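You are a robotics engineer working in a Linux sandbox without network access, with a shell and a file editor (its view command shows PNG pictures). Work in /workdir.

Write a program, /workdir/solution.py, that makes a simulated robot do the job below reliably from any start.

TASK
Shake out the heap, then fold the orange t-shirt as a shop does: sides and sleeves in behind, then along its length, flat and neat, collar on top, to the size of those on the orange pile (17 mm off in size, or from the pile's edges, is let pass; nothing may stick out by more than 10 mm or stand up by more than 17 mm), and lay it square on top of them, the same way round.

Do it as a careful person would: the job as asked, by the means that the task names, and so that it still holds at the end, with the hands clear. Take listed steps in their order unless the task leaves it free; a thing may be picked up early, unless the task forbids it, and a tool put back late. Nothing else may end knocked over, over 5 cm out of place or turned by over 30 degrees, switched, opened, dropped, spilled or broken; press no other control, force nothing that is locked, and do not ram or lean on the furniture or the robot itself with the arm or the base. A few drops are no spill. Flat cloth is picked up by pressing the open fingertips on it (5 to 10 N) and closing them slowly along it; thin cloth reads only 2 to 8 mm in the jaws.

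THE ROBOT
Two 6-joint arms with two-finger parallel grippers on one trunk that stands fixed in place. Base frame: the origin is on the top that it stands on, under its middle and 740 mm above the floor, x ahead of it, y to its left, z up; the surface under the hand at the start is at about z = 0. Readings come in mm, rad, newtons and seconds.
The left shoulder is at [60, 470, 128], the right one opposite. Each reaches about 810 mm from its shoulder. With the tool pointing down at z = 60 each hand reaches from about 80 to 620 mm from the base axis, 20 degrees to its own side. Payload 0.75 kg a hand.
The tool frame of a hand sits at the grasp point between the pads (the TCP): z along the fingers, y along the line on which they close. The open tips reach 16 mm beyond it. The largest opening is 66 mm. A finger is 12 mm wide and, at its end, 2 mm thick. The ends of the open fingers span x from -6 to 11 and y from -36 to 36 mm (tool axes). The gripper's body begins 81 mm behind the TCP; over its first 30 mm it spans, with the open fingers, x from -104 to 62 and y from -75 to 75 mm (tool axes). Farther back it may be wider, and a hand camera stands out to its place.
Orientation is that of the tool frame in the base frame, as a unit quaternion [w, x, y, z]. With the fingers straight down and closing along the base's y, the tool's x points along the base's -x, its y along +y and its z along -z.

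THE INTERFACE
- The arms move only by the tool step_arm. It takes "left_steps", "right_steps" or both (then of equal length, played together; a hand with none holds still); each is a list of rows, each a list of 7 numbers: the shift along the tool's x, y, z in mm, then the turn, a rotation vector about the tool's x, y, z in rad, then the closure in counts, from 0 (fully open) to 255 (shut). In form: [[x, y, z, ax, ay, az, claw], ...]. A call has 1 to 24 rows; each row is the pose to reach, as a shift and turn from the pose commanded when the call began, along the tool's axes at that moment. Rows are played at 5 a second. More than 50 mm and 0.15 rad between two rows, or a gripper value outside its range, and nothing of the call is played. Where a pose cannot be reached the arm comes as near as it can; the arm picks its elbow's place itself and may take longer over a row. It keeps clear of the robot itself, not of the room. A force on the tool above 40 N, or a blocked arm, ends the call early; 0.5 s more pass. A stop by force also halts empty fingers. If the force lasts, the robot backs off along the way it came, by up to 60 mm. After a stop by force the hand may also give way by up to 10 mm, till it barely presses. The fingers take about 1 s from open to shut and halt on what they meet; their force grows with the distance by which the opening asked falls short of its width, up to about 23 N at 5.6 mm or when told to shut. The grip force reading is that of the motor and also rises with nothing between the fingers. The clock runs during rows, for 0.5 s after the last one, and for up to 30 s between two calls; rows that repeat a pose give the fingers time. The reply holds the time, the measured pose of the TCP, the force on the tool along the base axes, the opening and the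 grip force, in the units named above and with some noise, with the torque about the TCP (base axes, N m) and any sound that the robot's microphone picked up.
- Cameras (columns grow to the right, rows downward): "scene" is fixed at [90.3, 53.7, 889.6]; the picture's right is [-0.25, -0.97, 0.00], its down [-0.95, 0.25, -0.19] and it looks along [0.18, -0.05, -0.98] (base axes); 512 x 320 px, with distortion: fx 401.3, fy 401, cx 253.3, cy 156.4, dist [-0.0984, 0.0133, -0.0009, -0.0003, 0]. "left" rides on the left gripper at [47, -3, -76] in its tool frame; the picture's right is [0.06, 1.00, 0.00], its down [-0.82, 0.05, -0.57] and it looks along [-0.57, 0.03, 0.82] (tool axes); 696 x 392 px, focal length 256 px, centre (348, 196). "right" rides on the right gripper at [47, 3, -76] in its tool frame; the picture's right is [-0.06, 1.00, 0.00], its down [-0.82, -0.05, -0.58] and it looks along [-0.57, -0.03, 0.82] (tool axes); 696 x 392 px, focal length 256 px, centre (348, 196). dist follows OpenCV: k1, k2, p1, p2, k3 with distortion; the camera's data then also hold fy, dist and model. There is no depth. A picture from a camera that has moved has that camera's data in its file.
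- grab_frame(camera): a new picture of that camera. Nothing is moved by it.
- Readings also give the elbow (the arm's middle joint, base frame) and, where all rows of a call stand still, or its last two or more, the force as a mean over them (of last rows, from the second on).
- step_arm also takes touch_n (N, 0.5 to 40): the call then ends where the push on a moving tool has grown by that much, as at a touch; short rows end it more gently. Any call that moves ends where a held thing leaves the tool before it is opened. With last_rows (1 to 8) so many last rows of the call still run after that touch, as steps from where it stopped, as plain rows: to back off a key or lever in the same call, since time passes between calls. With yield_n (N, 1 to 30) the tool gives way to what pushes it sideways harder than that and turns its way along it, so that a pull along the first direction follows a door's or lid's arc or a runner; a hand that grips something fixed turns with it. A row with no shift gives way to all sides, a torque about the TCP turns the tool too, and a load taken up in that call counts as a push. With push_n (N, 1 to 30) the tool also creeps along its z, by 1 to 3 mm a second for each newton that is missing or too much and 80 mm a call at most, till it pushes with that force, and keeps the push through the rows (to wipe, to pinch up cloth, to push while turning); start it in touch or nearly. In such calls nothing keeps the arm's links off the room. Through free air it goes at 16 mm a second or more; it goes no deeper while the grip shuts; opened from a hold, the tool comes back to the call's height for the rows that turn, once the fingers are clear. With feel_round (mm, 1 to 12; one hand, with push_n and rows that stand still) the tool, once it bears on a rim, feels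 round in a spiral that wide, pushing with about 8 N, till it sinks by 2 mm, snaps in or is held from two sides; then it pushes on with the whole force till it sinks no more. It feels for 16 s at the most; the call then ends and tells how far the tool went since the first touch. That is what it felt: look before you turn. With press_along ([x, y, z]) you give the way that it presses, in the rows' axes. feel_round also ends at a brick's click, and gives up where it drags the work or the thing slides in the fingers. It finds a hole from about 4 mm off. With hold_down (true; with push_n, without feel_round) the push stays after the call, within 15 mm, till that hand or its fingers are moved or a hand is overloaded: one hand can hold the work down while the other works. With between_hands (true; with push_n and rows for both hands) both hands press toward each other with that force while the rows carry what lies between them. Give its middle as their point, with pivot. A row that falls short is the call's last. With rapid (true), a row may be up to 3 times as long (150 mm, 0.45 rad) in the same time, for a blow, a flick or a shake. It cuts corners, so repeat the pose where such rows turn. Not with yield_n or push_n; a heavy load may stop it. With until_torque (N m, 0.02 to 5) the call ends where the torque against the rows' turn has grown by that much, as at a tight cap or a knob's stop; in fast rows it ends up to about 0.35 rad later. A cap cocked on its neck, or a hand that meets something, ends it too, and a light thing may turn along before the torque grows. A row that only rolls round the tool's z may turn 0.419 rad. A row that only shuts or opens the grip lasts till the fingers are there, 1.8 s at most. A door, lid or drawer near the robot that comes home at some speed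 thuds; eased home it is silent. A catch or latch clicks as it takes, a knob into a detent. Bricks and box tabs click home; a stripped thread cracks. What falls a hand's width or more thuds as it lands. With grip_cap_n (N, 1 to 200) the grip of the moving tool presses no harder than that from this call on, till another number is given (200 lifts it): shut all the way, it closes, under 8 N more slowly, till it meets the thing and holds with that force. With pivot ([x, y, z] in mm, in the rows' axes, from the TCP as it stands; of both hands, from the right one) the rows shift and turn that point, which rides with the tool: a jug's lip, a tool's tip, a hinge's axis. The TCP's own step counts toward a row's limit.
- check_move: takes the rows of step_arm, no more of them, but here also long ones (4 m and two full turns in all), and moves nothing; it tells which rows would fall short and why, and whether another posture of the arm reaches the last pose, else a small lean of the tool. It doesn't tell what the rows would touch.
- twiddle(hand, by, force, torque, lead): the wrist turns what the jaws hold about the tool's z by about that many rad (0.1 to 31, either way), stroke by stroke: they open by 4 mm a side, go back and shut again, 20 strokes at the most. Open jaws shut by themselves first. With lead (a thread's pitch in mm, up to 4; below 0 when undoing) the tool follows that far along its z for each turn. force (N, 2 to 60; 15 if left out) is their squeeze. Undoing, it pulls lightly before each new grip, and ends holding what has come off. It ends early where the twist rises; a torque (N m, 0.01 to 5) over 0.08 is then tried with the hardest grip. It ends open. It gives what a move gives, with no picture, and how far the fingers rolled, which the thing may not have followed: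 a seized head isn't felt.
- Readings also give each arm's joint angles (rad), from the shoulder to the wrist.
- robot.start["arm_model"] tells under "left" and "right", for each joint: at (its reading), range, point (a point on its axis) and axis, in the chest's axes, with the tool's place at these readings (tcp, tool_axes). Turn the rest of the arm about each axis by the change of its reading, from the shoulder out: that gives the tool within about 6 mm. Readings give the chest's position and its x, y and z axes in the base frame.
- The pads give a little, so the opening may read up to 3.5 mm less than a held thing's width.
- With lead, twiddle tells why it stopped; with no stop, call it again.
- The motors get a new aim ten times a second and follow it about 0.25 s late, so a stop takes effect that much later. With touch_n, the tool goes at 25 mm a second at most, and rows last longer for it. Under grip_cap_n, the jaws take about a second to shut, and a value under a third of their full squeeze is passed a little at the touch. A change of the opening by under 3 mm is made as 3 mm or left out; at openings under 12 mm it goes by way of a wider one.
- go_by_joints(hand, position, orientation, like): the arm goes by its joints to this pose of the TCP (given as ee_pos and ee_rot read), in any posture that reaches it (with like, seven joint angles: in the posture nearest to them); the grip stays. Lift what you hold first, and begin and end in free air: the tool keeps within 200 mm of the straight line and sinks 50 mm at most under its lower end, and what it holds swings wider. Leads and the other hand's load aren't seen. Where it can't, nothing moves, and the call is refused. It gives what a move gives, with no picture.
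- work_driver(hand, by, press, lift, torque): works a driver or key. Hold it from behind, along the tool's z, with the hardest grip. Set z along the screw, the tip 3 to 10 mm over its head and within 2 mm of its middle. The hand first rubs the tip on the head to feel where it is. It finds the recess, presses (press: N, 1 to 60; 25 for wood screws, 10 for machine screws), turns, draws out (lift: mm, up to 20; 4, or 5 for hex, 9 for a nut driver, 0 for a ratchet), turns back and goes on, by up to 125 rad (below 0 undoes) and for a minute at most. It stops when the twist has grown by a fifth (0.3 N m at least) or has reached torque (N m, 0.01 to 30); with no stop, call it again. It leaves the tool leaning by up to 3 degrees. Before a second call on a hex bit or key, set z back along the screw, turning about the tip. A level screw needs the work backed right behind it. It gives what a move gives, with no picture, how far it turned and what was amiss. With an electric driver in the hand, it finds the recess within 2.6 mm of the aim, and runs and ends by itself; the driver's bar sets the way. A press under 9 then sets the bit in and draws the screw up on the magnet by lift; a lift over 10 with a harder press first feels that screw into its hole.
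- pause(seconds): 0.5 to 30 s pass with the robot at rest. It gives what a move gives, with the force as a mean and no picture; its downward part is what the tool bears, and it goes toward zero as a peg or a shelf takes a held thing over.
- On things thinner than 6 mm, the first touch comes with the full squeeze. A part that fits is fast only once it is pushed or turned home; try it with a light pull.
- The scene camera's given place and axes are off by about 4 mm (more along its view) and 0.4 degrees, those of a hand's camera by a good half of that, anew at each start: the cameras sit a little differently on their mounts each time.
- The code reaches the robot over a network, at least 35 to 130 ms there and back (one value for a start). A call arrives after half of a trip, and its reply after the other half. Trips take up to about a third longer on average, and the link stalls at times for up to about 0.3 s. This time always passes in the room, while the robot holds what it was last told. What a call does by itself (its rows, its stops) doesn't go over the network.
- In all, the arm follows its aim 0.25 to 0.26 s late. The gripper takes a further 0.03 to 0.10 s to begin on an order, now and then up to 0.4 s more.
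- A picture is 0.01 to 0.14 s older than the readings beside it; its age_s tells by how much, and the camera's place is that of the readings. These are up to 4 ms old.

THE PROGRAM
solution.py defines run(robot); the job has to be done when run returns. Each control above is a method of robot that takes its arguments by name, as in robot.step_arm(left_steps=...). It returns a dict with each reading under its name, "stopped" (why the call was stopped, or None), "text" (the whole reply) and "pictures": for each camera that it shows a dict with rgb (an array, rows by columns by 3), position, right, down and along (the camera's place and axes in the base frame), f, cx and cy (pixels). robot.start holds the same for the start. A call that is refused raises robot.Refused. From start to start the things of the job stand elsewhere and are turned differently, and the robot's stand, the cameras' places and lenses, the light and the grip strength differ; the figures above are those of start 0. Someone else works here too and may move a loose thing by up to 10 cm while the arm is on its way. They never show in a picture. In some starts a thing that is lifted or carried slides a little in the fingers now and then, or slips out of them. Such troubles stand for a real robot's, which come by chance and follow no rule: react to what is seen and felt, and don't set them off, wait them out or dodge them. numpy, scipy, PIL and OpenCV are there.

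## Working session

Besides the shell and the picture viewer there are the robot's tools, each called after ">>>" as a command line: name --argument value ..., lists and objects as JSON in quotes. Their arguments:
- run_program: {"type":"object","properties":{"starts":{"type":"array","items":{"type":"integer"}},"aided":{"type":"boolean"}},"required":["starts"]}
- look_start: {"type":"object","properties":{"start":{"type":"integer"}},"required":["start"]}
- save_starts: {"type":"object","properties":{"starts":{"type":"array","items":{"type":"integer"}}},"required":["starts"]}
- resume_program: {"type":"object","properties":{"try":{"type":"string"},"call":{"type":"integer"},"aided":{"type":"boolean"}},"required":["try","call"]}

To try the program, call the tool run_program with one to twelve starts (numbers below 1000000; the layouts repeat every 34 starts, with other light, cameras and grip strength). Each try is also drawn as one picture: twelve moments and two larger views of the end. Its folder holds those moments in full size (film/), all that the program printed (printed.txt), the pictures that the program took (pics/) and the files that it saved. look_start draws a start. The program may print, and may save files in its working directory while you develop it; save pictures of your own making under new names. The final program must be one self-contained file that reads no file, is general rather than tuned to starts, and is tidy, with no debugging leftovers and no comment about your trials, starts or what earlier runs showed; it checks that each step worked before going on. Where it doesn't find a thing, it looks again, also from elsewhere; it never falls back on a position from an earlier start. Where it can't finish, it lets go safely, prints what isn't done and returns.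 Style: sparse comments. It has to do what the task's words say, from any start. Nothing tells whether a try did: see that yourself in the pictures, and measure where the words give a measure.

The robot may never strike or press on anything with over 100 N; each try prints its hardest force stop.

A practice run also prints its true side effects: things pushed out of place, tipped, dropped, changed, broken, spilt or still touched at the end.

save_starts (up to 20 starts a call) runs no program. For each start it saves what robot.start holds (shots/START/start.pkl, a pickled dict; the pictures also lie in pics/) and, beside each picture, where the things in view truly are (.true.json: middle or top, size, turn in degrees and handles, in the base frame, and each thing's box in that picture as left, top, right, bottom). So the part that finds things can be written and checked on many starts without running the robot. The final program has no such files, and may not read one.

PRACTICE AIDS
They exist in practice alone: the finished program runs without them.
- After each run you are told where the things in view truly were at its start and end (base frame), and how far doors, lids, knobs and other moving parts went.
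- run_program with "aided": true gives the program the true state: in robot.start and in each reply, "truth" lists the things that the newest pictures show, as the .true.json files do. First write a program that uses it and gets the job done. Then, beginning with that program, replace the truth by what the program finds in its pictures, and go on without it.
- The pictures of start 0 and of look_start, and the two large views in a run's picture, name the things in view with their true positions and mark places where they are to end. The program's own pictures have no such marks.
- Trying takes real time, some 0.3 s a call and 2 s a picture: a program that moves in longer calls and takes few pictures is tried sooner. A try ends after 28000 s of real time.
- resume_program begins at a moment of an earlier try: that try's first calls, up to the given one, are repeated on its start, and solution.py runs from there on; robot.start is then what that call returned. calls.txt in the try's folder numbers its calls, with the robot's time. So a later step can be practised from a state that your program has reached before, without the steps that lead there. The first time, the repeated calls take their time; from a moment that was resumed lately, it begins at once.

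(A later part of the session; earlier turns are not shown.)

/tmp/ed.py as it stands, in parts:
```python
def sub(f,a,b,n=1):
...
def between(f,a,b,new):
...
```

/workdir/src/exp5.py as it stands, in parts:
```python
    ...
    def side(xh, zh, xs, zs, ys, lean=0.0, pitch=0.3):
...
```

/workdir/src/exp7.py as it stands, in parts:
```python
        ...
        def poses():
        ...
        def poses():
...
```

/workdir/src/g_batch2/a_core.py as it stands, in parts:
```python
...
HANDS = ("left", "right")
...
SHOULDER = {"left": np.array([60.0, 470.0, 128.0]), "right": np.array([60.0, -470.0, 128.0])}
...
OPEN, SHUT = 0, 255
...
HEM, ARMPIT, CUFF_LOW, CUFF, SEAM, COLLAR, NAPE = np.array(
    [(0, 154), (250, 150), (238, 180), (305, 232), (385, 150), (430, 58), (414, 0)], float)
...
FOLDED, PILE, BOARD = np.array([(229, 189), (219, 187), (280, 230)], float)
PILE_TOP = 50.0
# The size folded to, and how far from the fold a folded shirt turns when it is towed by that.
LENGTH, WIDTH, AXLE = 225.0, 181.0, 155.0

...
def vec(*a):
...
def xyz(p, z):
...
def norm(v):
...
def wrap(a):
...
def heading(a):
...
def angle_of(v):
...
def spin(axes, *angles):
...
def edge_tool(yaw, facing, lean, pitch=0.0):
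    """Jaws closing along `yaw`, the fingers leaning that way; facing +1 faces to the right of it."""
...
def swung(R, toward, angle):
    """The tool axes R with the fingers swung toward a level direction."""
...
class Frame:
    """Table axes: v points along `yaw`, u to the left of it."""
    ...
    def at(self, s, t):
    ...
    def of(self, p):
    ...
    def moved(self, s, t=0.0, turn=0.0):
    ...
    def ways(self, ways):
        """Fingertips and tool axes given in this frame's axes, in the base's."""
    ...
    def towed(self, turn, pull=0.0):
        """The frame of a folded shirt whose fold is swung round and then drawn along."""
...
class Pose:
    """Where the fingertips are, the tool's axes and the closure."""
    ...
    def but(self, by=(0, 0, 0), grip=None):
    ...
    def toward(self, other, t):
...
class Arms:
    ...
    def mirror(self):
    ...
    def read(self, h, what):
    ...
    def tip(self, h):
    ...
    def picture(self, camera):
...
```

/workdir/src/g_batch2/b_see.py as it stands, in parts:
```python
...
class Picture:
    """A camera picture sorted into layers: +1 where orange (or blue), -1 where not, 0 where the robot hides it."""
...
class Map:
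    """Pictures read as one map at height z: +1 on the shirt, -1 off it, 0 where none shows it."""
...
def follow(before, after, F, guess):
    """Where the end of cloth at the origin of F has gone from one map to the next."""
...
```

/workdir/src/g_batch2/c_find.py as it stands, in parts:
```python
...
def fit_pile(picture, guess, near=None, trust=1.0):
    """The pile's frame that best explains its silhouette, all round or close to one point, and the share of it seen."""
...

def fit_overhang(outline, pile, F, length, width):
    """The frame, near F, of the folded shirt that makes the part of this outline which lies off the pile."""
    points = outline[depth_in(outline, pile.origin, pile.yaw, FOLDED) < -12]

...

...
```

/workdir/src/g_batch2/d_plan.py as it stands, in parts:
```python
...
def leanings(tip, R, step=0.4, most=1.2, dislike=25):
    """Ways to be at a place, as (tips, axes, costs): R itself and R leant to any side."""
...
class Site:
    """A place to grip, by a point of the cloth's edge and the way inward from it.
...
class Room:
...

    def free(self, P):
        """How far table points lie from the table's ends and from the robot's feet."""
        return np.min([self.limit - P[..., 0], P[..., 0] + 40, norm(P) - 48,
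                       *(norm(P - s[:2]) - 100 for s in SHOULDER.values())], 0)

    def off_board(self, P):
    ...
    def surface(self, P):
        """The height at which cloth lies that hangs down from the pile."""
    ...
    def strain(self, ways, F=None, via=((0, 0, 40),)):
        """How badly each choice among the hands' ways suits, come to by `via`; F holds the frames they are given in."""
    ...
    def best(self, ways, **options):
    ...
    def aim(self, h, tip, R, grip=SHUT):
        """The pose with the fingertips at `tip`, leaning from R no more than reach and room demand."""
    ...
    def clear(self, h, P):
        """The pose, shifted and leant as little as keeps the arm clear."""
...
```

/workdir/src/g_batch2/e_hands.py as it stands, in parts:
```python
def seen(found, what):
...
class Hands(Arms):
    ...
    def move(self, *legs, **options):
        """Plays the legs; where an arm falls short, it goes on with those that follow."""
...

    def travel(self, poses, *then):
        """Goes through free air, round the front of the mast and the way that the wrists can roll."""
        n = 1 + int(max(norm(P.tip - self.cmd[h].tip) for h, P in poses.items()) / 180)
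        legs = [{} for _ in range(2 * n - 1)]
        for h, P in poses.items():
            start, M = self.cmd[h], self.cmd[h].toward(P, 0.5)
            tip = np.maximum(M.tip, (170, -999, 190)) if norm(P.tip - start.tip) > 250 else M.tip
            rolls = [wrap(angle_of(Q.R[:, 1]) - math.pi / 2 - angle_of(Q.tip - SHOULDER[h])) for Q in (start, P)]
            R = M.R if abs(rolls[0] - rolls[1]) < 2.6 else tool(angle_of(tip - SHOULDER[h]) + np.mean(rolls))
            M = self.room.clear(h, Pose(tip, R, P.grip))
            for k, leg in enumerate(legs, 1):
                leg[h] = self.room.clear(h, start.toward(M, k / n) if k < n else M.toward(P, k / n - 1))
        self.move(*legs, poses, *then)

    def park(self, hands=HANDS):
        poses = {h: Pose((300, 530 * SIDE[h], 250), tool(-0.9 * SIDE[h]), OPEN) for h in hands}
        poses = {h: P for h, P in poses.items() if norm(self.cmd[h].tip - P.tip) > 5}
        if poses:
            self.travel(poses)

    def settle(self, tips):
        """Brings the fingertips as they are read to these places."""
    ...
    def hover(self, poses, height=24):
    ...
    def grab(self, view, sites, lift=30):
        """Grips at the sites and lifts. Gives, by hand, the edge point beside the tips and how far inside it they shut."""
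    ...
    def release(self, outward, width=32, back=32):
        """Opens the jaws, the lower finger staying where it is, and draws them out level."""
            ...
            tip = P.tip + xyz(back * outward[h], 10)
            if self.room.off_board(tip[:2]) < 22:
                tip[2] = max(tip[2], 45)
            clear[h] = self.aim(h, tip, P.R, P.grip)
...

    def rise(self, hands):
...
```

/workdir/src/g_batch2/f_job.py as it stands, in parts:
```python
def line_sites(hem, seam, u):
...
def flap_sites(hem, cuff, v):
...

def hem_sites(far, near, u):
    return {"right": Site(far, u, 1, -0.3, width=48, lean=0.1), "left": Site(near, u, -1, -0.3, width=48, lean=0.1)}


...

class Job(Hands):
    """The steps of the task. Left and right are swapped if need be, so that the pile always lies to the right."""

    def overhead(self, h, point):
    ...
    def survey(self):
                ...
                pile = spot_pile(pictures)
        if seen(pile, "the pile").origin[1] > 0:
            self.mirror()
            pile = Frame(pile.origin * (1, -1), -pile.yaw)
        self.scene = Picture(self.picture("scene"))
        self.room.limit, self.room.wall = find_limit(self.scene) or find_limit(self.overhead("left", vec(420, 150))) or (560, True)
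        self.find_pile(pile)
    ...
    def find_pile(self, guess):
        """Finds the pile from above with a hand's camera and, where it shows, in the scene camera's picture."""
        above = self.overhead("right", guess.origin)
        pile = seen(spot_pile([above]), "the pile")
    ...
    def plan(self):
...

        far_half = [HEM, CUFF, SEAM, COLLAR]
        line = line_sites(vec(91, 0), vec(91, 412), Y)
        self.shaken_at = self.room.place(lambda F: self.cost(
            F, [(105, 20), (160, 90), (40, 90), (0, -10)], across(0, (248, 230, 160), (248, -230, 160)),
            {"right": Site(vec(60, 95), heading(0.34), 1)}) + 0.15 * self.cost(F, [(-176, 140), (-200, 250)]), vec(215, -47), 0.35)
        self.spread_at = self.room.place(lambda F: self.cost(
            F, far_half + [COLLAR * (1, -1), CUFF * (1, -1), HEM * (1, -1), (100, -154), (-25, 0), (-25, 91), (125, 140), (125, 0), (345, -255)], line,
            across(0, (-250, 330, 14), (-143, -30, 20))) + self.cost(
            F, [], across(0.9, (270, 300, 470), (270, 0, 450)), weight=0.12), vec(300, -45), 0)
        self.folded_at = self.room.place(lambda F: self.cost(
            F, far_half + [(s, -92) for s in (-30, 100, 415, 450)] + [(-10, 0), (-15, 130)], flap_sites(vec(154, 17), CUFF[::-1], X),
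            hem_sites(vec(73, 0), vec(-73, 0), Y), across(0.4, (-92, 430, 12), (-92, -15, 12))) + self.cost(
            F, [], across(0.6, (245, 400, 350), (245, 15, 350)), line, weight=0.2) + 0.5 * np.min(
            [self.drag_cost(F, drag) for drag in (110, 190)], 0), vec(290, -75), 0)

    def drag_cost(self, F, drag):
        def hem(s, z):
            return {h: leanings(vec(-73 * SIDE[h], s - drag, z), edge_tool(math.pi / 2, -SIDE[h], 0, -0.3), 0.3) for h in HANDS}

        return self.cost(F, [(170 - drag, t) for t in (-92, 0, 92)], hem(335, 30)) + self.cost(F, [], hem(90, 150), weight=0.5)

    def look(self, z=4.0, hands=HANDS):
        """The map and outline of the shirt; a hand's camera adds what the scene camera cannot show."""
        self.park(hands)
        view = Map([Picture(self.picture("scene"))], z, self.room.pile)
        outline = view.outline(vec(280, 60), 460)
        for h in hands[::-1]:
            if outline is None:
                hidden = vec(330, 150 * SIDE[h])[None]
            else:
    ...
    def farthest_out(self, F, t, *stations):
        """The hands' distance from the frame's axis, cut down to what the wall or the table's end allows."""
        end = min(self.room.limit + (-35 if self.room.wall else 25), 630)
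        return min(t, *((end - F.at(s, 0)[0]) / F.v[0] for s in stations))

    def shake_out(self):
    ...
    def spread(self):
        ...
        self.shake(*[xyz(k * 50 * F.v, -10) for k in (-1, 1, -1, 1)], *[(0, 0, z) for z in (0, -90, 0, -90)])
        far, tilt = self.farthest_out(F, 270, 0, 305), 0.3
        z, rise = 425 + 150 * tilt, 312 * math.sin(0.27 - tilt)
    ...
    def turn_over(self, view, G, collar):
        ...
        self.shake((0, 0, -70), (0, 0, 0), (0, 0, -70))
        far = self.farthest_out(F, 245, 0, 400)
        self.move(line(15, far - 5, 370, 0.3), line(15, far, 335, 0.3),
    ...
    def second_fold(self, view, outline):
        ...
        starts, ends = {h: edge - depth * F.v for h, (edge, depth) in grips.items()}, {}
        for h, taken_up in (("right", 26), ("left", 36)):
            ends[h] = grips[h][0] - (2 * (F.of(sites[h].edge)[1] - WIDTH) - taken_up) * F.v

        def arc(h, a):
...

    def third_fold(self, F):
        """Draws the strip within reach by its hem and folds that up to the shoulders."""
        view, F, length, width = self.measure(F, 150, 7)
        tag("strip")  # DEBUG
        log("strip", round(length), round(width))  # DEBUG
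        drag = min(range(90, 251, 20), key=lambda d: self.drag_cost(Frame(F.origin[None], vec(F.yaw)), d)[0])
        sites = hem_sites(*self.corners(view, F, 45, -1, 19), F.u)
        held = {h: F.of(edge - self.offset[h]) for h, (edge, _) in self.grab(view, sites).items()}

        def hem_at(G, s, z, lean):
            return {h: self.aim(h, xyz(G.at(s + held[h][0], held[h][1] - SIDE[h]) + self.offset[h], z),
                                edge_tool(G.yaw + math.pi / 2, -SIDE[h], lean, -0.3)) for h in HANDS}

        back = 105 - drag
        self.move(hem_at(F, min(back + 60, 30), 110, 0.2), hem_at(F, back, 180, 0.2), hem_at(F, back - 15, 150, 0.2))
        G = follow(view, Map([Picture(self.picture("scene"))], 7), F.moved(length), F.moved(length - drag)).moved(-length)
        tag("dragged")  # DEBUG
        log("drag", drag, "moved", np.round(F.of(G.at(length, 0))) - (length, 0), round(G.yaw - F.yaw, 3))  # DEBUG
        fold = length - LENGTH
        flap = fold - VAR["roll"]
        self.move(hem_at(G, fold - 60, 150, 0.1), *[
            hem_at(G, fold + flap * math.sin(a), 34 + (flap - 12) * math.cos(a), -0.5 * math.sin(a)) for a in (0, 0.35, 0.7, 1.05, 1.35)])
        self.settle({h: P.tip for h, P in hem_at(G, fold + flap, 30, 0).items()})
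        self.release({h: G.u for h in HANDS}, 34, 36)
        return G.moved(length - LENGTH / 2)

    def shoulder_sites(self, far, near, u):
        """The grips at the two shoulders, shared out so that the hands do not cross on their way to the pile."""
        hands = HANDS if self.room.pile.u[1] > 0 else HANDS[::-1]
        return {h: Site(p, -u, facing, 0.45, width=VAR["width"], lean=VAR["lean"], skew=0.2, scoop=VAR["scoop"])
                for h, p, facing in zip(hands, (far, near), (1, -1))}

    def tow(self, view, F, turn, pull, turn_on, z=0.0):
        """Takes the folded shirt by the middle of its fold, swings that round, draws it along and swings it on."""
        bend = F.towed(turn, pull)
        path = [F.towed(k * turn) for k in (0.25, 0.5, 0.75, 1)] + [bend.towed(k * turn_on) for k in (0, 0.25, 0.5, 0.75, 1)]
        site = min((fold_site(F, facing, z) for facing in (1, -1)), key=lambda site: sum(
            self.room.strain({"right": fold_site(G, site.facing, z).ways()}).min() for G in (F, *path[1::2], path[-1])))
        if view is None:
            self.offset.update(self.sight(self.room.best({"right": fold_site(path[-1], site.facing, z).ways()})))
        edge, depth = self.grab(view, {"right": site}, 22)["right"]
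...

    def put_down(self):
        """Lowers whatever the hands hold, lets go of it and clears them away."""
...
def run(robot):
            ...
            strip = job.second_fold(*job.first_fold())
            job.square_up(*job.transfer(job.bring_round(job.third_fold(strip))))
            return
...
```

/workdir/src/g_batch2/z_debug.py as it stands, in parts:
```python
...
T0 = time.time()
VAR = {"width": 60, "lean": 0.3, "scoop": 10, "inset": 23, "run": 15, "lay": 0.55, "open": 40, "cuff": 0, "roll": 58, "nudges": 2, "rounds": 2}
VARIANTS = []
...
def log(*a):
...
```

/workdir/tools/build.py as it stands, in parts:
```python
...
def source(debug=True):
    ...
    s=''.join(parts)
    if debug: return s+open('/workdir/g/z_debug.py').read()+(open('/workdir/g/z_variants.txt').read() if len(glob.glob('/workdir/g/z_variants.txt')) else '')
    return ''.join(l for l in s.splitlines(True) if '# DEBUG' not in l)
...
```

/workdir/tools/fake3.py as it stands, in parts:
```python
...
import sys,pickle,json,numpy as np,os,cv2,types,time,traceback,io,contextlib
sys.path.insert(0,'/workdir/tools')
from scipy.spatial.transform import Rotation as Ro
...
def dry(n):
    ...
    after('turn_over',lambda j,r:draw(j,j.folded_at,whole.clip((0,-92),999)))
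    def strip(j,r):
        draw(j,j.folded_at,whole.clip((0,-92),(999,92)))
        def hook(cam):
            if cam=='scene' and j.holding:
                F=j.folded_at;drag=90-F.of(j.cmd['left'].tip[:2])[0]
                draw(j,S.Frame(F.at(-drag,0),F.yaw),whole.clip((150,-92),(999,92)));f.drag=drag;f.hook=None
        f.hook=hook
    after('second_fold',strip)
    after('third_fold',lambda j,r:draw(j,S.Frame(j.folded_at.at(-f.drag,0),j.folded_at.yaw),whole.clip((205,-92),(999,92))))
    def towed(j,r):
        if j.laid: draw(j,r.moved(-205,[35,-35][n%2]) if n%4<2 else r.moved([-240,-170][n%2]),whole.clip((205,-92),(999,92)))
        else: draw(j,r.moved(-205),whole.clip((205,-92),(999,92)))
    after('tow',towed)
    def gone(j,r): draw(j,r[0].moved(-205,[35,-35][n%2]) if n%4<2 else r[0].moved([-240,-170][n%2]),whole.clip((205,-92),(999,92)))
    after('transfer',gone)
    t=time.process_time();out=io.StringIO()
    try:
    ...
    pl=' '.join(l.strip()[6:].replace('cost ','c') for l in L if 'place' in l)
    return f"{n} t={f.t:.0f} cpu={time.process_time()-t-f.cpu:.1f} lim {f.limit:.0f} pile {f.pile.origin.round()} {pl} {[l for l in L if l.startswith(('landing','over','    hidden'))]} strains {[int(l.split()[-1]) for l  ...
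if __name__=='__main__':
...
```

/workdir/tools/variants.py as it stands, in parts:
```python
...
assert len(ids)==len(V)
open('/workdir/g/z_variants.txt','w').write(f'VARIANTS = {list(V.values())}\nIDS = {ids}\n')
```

View /workdir/view/a.png

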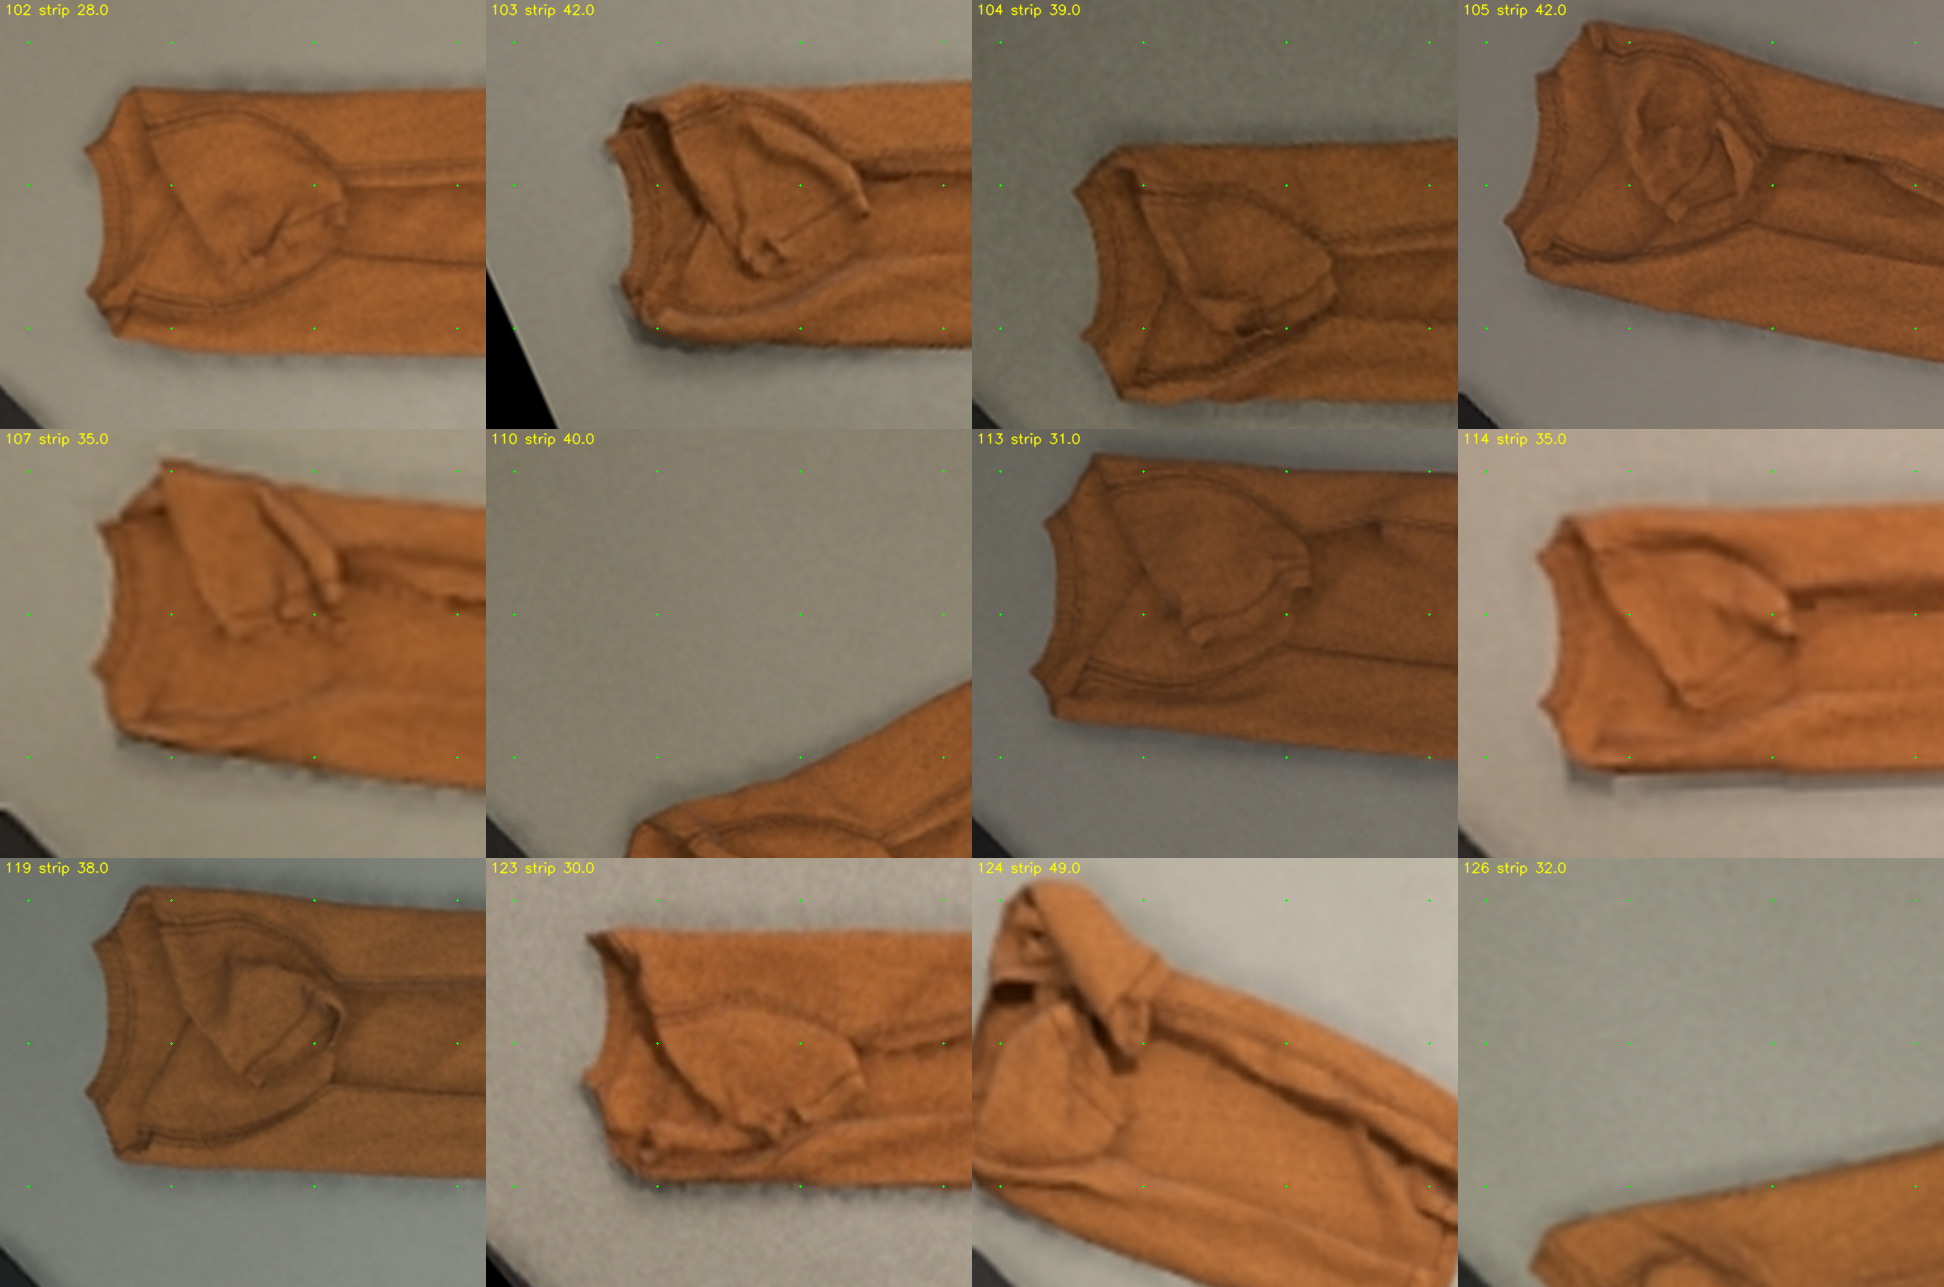

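```bash
cd /workdir; cat > /tmp/e1.py <<'E'
import sys; sys.path.insert(0,'/workdir/tools')
from ed import *
f='/workdir/g/f_job.py'
between(f,'def hem_sites(','class Job','''def shoulder_sites(hands, points, u):
    """The grips at the far and the near shoulder, for the hands in that order."""
    return {h: Site(p, -u, facing, -0.3, width=VAR["width"], lean=0.12) for h, p, facing in zip(hands, points, (-1, 1))}


def fold_site(F, facing, lean=0.3, z=0.0):
    return Site(F.origin, F.u, facing, width=56, lean=lean, z=z)


''')
sub(f,'the pile always lies to the right','the pile always lies to the left')
sub(f,'.origin[1] > 0:\n            self.mirror()','.origin[1] < 0:\n            self.mirror()')
sub(f,'self.overhead("left", vec(420, 150))','self.overhead("right", vec(420, -150))')
sub(f,'above = self.overhead("right", guess.origin)','above = self.overhead("left", guess.origin)')
sub(f,'vec(280, 60), 460','vec(280, -80), 480',0)
between(f,'        far_half = [HEM','    def look(','''        far_half = [HEM, CUFF, SEAM, COLLAR]
        line = line_sites(vec(91, 0), vec(91, 412), Y)
        self.shaken_at = self.room.place(lambda F: self.cost(
            F, [(105, 20), (160, 90), (40, 90), (0, -10), (230, 160)], across(0, (248, 230, 160), (248, -230, 160)),
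            {"right": Site(vec(60, 95), heading(0.34), 1)}) + 0.15 * self.cost(F, [(-176, 140), (-200, 250)]), vec(215, -150), 0.35)
        self.spread_at = self.room.place(lambda F: self.cost(
            F, far_half + [COLLAR * (1, -1), SEAM * (1, -1), HEM * (1, -1), (450, 91), (-40, -143), (350, -255)], line,
            across(0, (-250, 330, 14), (-143, -30, 20))) + self.cost(
            F, [], across(0.9, (250, 300, 470), (250, 0, 450)), weight=0.2), vec(310, -340), 0.1)
        self.folded_at = self.room.place(lambda F: self.cost(
            F, far_half + [(s, -92) for s in (-30, 100, 415, 450)] + [(450, 75)], flap_sites(vec(154, 17), CUFF[::-1], X),
            across(0.4, (-92, 430, 12), (-92, -15, 12))) + self.cost(
            F, [], across(0.6, (245, 400, 350), (245, 15, 350)), line, weight=0.2) + self.third_costs(F, (190, 260)).min((0, 1)),
            vec(270, -350), 0.1)

    def third_costs(self, F, drags):
        """How badly a strip at F suits the third fold, by the order of the hands and by how far it is first drawn along."""
        def held(sites, s, z):
            return {h: leanings(vec(site.edge[0], s, z), edge_tool(-math.pi / 2, site.facing, 0, -0.3), 0.3, 0.9) for h, site in sites.items()}

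        costs = []
        for hands in (HANDS, HANDS[::-1]):
            sites = shoulder_sites(hands, (vec(75, 423), vec(-75, 423)), Y)
            grips = self.cost(F, [], sites)
            costs.append([grips + 0.02 * drag + self.cost(F.moved(drag), [(190, t) for t in (-92, 0, 92)] + [(215, 0)], held(sites, -30, 20))
                          + self.cost(F.moved(drag), [], held(sites, 280, 200), weight=0.5) for drag in drags])
        return np.array(costs)

''')
sub(f,'''        """The hands' distance from the frame's axis, cut down to what the wall or the table's end allows."""
        end = min(self.room.limit + (-35 if self.room.wall else 25), 630)
        return min(t, *((end - F.at(s, 0)[0]) / F.v[0] for s in stations))
''','''        """The hands' distance from the frame's axis, cut down to what their reach and the table's end allow."""
        end = min(self.room.limit + (-35 if self.room.wall else 25), 630)
        while t > 150 and any(F.at(s, t)[0] > end or norm(xyz(F.at(s, t), z) - SHOULDER[h]) > 790 for h, (s, z) in zip(HANDS, stations)):
            t -= 5
        return t
''')
sub(f,'self.farthest_out(F, 270, 0, 305)','self.farthest_out(F, 270, (305, 460), (0, 470))')
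sub(f,'self.farthest_out(F, 245, 0, 400)','self.farthest_out(F, 245, (400, 350), (0, 350))')
sub(f,'''        for h, taken_up in (("right", 26), ("left", 36)):
            ends[h] = grips[h][0] - (2 * (F.of(sites[h].edge)[1] - WIDTH) - taken_up) * F.v
''','''        for h, taken_up, down in (("right", 26, 0), ("left", *VAR["sleeve"])):
            ends[h] = grips[h][0] - (2 * (F.of(sites[h].edge)[1] - WIDTH) - taken_up) * F.v - down * F.u
''')
between(f,'    def third_fold(','    def put_down(','''    def third_fold(self, F):
        """Draws the strip along by its shoulders and folds them over onto the hem. Gives a frame in the middle, u toward the collar."""
        view, F, length, width = self.measure(F, 150, 7)
        tag("strip")  # DEBUG
        drags = np.arange(130, 311, 20)
        costs = self.third_costs(Frame(F.origin[None], vec(F.yaw)), drags)[..., 0]
        order, k = np.unravel_index(costs.argmin(), costs.shape)
        log("strip", round(length), round(width), "order", order, "drag", drags[k], "cost", round(costs.min()))  # DEBUG
        sites = shoulder_sites(HANDS[::1 - 2 * order], self.corners(view, F, length - 65, 1, VAR["inset"]), F.u)
        held = {h: F.of(edge - depth * F.u - self.offset[h]) for h, (edge, depth) in self.grab(view, sites).items()}
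        grip = np.mean([s for s, _ in held.values()])
        log("held", np.round(list(held.values())).tolist())  # DEBUG

        def shoulders(G, s, z, over=0.0, lean=0.2):
            return {h: self.aim(h, xyz(G.at(s + (m - grip) * (1 - 2 * over), t + np.sign(t)) + self.offset[h], z),
                                edge_tool(G.yaw - math.pi / 2, sites[h].facing, lean, -0.3)) for h, (m, t) in held.items()}

        ahead = grip - 110 + drags[k]
        self.move(shoulders(F, max(ahead - 70, grip - 30), 120), shoulders(F, ahead, 200))
        G = follow(view, Map([Picture(self.picture("scene"))], 7), *(F.moved(s, 0, math.pi) for s in (0, drags[k]))).moved(0, 0, -math.pi)
        tag("dragged")  # DEBUG
        log("moved", np.round(F.of(G.origin)), round(G.yaw - F.yaw, 3))  # DEBUG
        fold = length - LENGTH - VAR["roll"]
        flap = grip - fold - 41
        self.move(shoulders(G, fold + 60, 190, lean=0.1), *[
            shoulders(G, fold - flap * math.sin(a) ** VAR["arc"], 28 + (flap - 10) * math.cos(a) ** VAR["arc"], math.sin(a), -0.5 * math.sin(a))
            for a in (0, 0.35, 0.65, 0.9, 1.15, 1.4)])
        self.settle({h: P.tip for h, P in shoulders(G, fold - flap, 20, 1).items()})
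        snap(self, "folded")  # DEBUG
        self.release({h: -G.u for h in HANDS}, VAR["open"], 36)
        return G.moved(fold - LENGTH / 2, 0, math.pi)

    def place(self, length):
        """The frame of a folded shirt that lies square on the pile."""
        return Frame(self.room.pile.at(0, 5 - length / 2), self.room.pile.yaw - math.pi / 2)

    def plan_tow(self, F, home):
        """Chooses the frames by way of which the shirt is towed home, and which way the hand faces."""
        room = self.room
        run, x, y = (a.ravel() for a in np.meshgrid((80, 120, 170, 230, 300), *[np.arange(-180, 181, 45)] * 2))
        last = home.moved(run)
        half = (F.at(AXLE, 0) + last.at(AXLE, 0)) / 2 + np.column_stack([x, y])
        way = Frame(half, angle_of(half - last.at(AXLE, 0)) - math.pi / 2).moved(-AXLE)
        path = route(F, way) + route(way, last)[4:]
        yaws = np.array([G.yaw for G in path])
        cost = 8 * abs(wrap(np.diff(yaws, axis=0, prepend=F.yaw))).sum(0) + 25 * abs(wrap(way.yaw - home.yaw)) * np.exp(-run / AXLE)
        cost += 0.02 * (run + norm(half - F.at(AXLE, 0)) + norm(half - last.at(AXLE, 0)))
        path += [home.moved(k * run) for k in (0.5, 0)]
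        sides = np.array([[G.at(s, t) for s in (0, 100, 210) for t in (-95, 95)] for G in path])
        cost += 0.7 * (-room.free(sides, 75)).clip(0).max((0, 1)) + 25 * (room.off_board(sides[:-2, 2:]) < 0).mean((0, 1))
        hands = [leanings(vec(0, 20, 60), edge_tool(math.pi / 2, facing, 0.3), 0.3, 0.3) for facing in (1, -1)]
        cost = cost + [np.max([room.strain({"left": hand}, G, ()).min((-1, -2)) for G in path], 0) for hand in hands]
        facing, k = np.unravel_index(cost.argmin(), cost.shape)
        log("tow run", run[k], "via", half[k].round(), "turns", round(wrap(way.yaw[k] - F.yaw), 2), round(wrap(home.yaw - way.yaw[k]), 2), "cost", round(cost.min()))  # DEBUG
        stops = [home.moved(s) for s in (run[k], 160, 80) if s == run[k] or s < run[k] - 50]
        return [Frame(way.origin[k], way.yaw[k]), *stops], 1 - 2 * facing

    def sight(self, h, pose):
        """Holds the empty hand over this pose at the pile; gives by how much its camera sees the pile shifted."""
        pile, near = self.room.pile, pose.tip[:2]
        self.hover({h: pose.but(grip=OPEN)}, 34)
        shift = fit_pile(Picture(self.picture(h)), pile, near)[0].at(*pile.of(near)) - near
        self.rise([h])
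        log("    sight", pose.tip.round(), shift.round())  # DEBUG
        return shift

    def trailing(self, G, length, width):
        """The frame of the shirt in tow, put right by where the scene camera shows the sides of its collar end."""
        s = length - 50
        view = Map([Picture(self.picture("scene"))], self.room.surface(G.at(s, 0)) + 14)
        tag("towing")  # DEBUG
        sides = [view.edge(G.at(s, 0), k * G.v, 12, 160) for k in (1, -1)]
        t = [G.of(side[0])[1] for side in sides if side]
        log("    tail", np.round(t), "frame", G.origin.round(), round(G.yaw, 3))  # DEBUG
        if len(t) < 2 or abs(t[0] - t[1] - width) > 25:
            return G
        return G.moved(0, 0, -np.mean(t) / s)

    def tow(self, F):
        """Takes the folded shirt by the middle of its fold and draws it up onto the pile from the collar's end."""
        h, room = "left", self.room
        self.find_pile(room.pile)
        view, F, length, width = self.measure(F, 60, 15)
        tag("stack")  # DEBUG
        log("stack", round(length), round(width), F.origin.round(), round(F.yaw, 2))  # DEBUG
        home = self.place(length)
        stops, facing = self.plan_tow(F, home)
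        shift = self.sight(h, room.best({h: fold_site(home, facing, VAR["lay"], PILE_TOP).ways()})[h])
        view, F, length, width = self.measure(F.moved(length / 2), 60, 15)
        tag("ready")  # DEBUG
        middle = np.mean([F.of(seen(view.edge(F.at(45, 0), k * F.v, 20, 150), "a side of the shirt")[0])[1] for k in (1, -1)])
        edge, depth = self.grab(view, {h: fold_site(F.moved(0, middle), facing)}, 25)[h]
        hitch, R = (depth, F.of(edge - self.offset[h])[1] - middle), spin("ZY", -F.yaw, 0) @ self.cmd[h].R
        height = VAR["low"]

        def pose(G, z, lean=0.0):
            return {h: self.aim(h, xyz(G.at(*hitch) + shift, z), swung(spin("ZY", G.yaw, 0) @ R, G.u, lean))}

        for k, goal in enumerate([*stops, home]):
            legs, sag = [], np.clip(self.cmd[h].tip[2] - self.tip(h)[2], 0, 20)
            for G in route(F, goal, math.pi if k < 2 else 0.4):
                height = max(height, np.interp(room.off_board(G.at(0, vec(-95, 0, 95))).min(), (20, 80), (VAR["high"], 0)))
                left = min(norm(G.origin - home.origin) / 70, 1) if goal is home else 1
                legs.append(pose(G, sag + left * height + (1 - left) * (PILE_TOP + 24), (1 - left) * (VAR["lay"] - 0.3)))
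            if not k:
                legs.insert(0, {h: Pose(xyz(self.cmd[h].tip, legs[0][h].tip[2]), self.cmd[h].R)})
            self.move(*thinned(legs, h))
            if goal is not home:
                F = self.trailing(Frame(G.origin + self.tip(h)[:2] - legs[-1][h].tip[:2], G.yaw), length, width)
        self.settle({h: xyz(legs[-1][h].tip, PILE_TOP + 17)})
        snap(self, "landed", h)  # DEBUG
        self.laid = True
        self.release({h: -home.u}, VAR["free"], 34)

    def inspect(self):
        """Looks at the pile from above. Gives how far anything stands out over each of its four edges."""
        self.park()
        snap(self, "laid")  # DEBUG
        point, pile = self.from_above
        outline = seen(Map([Picture(self.picture("left") if False else self.overhead("left", point).cam)], PILE_TOP + 12).outline(pile.origin, 380), "the pile")
        over = [((outline - pile.at(0, 5)) @ d).max() - size / 2 for d, size in zip((pile.u, pile.v, -pile.u, -pile.v), (*FOLDED[::-1],) * 2)]
        log("over", np.round(over))  # DEBUG
        self.park()
        snap(self, "end")  # DEBUG
        return over

''')
sub(f,'Picture(self.picture("left") if False else self.overhead("left", point).cam)','self.overhead("left", point)')
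sub(f,'job.square_up(*job.transfer(job.bring_round(job.third_fold(strip))))','job.tow(job.third_fold(strip))\n            job.inspect()')
sub(f,'class Job(','''def route(F, goal, most=math.pi):
    """The frames by which a folded shirt gets from F to the goal: its fold is swung round, drawn along and swung again."""
    away = F.at(AXLE, 0) - goal.at(AXLE, 0)
    turn = np.clip(wrap(angle_of(away) - angle_of(F.u)), -most, most)
    pull = (away * F.towed(turn).u).sum(-1)
    bend, steps = F.towed(turn, pull), (0.25, 0.5, 0.75, 1)
    return [F.towed(k * turn) for k in steps] + [F.towed(turn, k * pull) for k in steps] + [
        bend.towed(k * wrap(goal.yaw - bend.yaw)) for k in steps]


def thinned(legs, h):
    """The legs without those that hardly move the hand."""
    kept = legs[-1:]
    for leg in legs[-2::-1]:
        if norm(leg[h].tip - kept[0][h].tip) > 6:
            kept.insert(0, leg)
    return kept


class Job(''')
f='/workdir/g/c_find.py'
s=open(f).read(); open(f,'w').write(s[:s.index('\n\ndef fit_overhang')])
f='/workdir/g/d_plan.py'
sub(f,'''    def free(self, P):
        """How far table points lie from the table's ends and from the robot's feet."""
        return np.min([self.limit - P[..., 0], P[..., 0] + 40, norm(P) - 48,
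                       *(norm(P - s[:2]) - 100 for s in SHOULDER.values())], 0)''','''    def free(self, P, foot=100):
        """How far table points lie from the table's ends and from the robot's feet."""
        back = np.maximum(P[..., 0] + 40, 25 - self.off_board(P))
        return np.min([self.limit - P[..., 0], back, norm(P) - 48, *(norm(P - s[:2]) - foot for s in SHOULDER.values())], 0)''')
sub('/workdir/g/a_core.py','LENGTH, WIDTH, AXLE = 225.0,','LENGTH, WIDTH, AXLE = 233.0,')
f='/workdir/g/e_hands.py'
between(f,'    def travel(','    def park(','''    def travel(self, poses, *then):
        """Goes through free air, each hand swinging round its shoulder and rolling the way that its wrist can."""
        n = 2 + int(max(norm(P.tip - self.cmd[h].tip) for h, P in poses.items()) / 90)
        legs = [{} for _ in range(n - 1)]
        for h, P in poses.items():
            ends = []
            for Q in (self.cmd[h], P):
                out = (Q.tip - SHOULDER[h])[:2]
                yaw = angle_of(out) + wrap(angle_of(Q.R[:, 1]) - math.pi / 2 - angle_of(out))
                ends.append((vec(angle_of(out), norm(out), yaw), Pose(Q.tip, spin("ZY", -yaw, 0) @ Q.R, Q.grip)))
            (a, A), (b, B) = ends
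            for k, leg in enumerate(legs, 1):
                (bearing, radius, yaw), M = a + (b - a) * k / n, A.toward(B, k / n)
                z = max(M.tip[2], min(190, 100 + 50 * min(k, n - k))) if n > 4 else M.tip[2]
                leg[h] = self.room.clear(h, Pose(xyz(SHOULDER[h][:2] + radius * heading(bearing), z), spin("ZY", yaw, 0) @ M.R, P.grip))
        self.move(*legs, poses, *then)

''')
sub(f,'''            if self.room.off_board(tip[:2]) < 22:
                tip[2] = max(tip[2], 45)''','''            if self.room.off_board(tip[:2]) < 22:
                tip[2] = max(tip[2], np.interp(self.room.off_board(tip[:2]), (0, 22), (72, 35)))''')
sub('/workdir/g/z_debug.py','VAR = {"width": 60, "lean": 0.3, "scoop": 10, "inset": 23, "run": 15, "lay": 0.55, "open": 40, "cuff": 0, "roll": 58, "nudges": 2, "rounds": 2}',
 'VAR = {"width": 56, "inset": 17, "lay": 0.3, "open": 28, "free": 44, "cuff": 10, "sleeve": (26, 0), "roll": 26, "arc": 1.0, "low": 25, "high": 90, "rounds": 2}')
open('/workdir/g/z_variants.txt','w').write('')
f='/workdir/tools/fake3.py'
between(f,'    def strip(j,r):','    t=time.process_time()','''    def strip(j,r):
        draw(j,j.folded_at,whole.clip((0,-92),(999,92)))
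        def hook(cam):
            if cam=='scene' and j.holding:
                F=j.folded_at;drag=F.of(j.cmd['left'].tip[:2])[0]-293
                draw(j,S.Frame(F.at(drag,0),F.yaw),whole.clip((0,-92),(250,92)));f.drag=drag;f.hook=None
        f.hook=hook
    after('second_fold',strip)
    def stack(j,F): draw(j,F.moved(-197),whole.clip((197,-92),(999,92)))
    after('third_fold',lambda j,r:stack(j,r.moved(-116)))
    old=J.trailing
    def trailing(j,G,*a):
        stack(j,G.moved(0,0,0.06)); return old(j,G,*a)
    J.trailing=trailing
    after('tow',lambda j,r:stack(j,j.place(233)))
''')
sub(f,"('landing','over','    hidden')","('strip','stack','tow','over','    hidden')")
E
python3 /tmp/e1.py; time OMP_NUM_THREADS=1 python3 tools/fake3.py 0 1 7 24
```

```text
0 t=224 cpu=9.6 lim 646 pile [  99. -257.] [ 215. -150.] 0.35 c0 [ 360. -258.] 0.1 c14 [ 320. -318.] 0.3 c50 ['strip 429 184 order 0 drag 250 cost 25', 'stack 230 183 [199.  67.] -2.84', 'tow run 170 via [324. 277.] turns 1.38 -0.02 cost 40', 'over [ -6. -16.  -6.  -7.]'] strains [6, 0, 0, 0, 0, 2, 4, 6, 0, 0, 6]
      ready: left -35 row 23 [[311.0, 409.0, 90.0]]
1 t=220 cpu=8.9 lim 562 pile [345. 298.] [ 215. -150.] 0.35 c0 [ 296. -308.] -0.03 c27 [ 370. -250.] 0.5 c43 ['strip 431 186 order 0 drag 250 cost 20', 'stack 231 184 [174. 104.] -2.64', 'tow run 80 via [148. 108.] turns -0.83 -1.57 cost 59', 'over [ -5. -14.  -6.  -6.]'] strains [5, 0, 0, 0, 0, 0, 4, 5, 0, 0, 5]
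7 t=71 cpu=4.2 lim 504 pile [315. 154.] [ 183. -250.] 0.35 c6 [ 278. -122.] 0.1 c18 [ 338. -450.] 0.23 c74 [] strains [7, 14, 0]
Trouble: the shirt's end is not to be seen.
Not done: the shirt does not lie neatly folded on the pile.
24 t=228 cpu=9.6 lim 496 pile [ -96. -222.] [  65. -150.] 0.35 c9 [ 228. -240.] 0.1 c35 [ 206. -300.] 0.17 c64 ['strip 431 185 order 0 drag 270 cost 30', 'stack 231 183 [133. 118.] -2.98', 'tow run 120 via [155. 113.] turns 0.85 0.23 cost 25', 'over [ -6. -15.  -6.  -7.]'] strains [1, 0, 0, 0, 0, 0, 8, 2, 0, 0, 2]
      dropped: left -36 row 5 [[-11.0, 29.0, 40.0]]
      dropped: left -27 row 1 [[24.0, 61.0, 139.0]]
real	0m28.412s
user	0m44.401s
sys	0m1.946s
```

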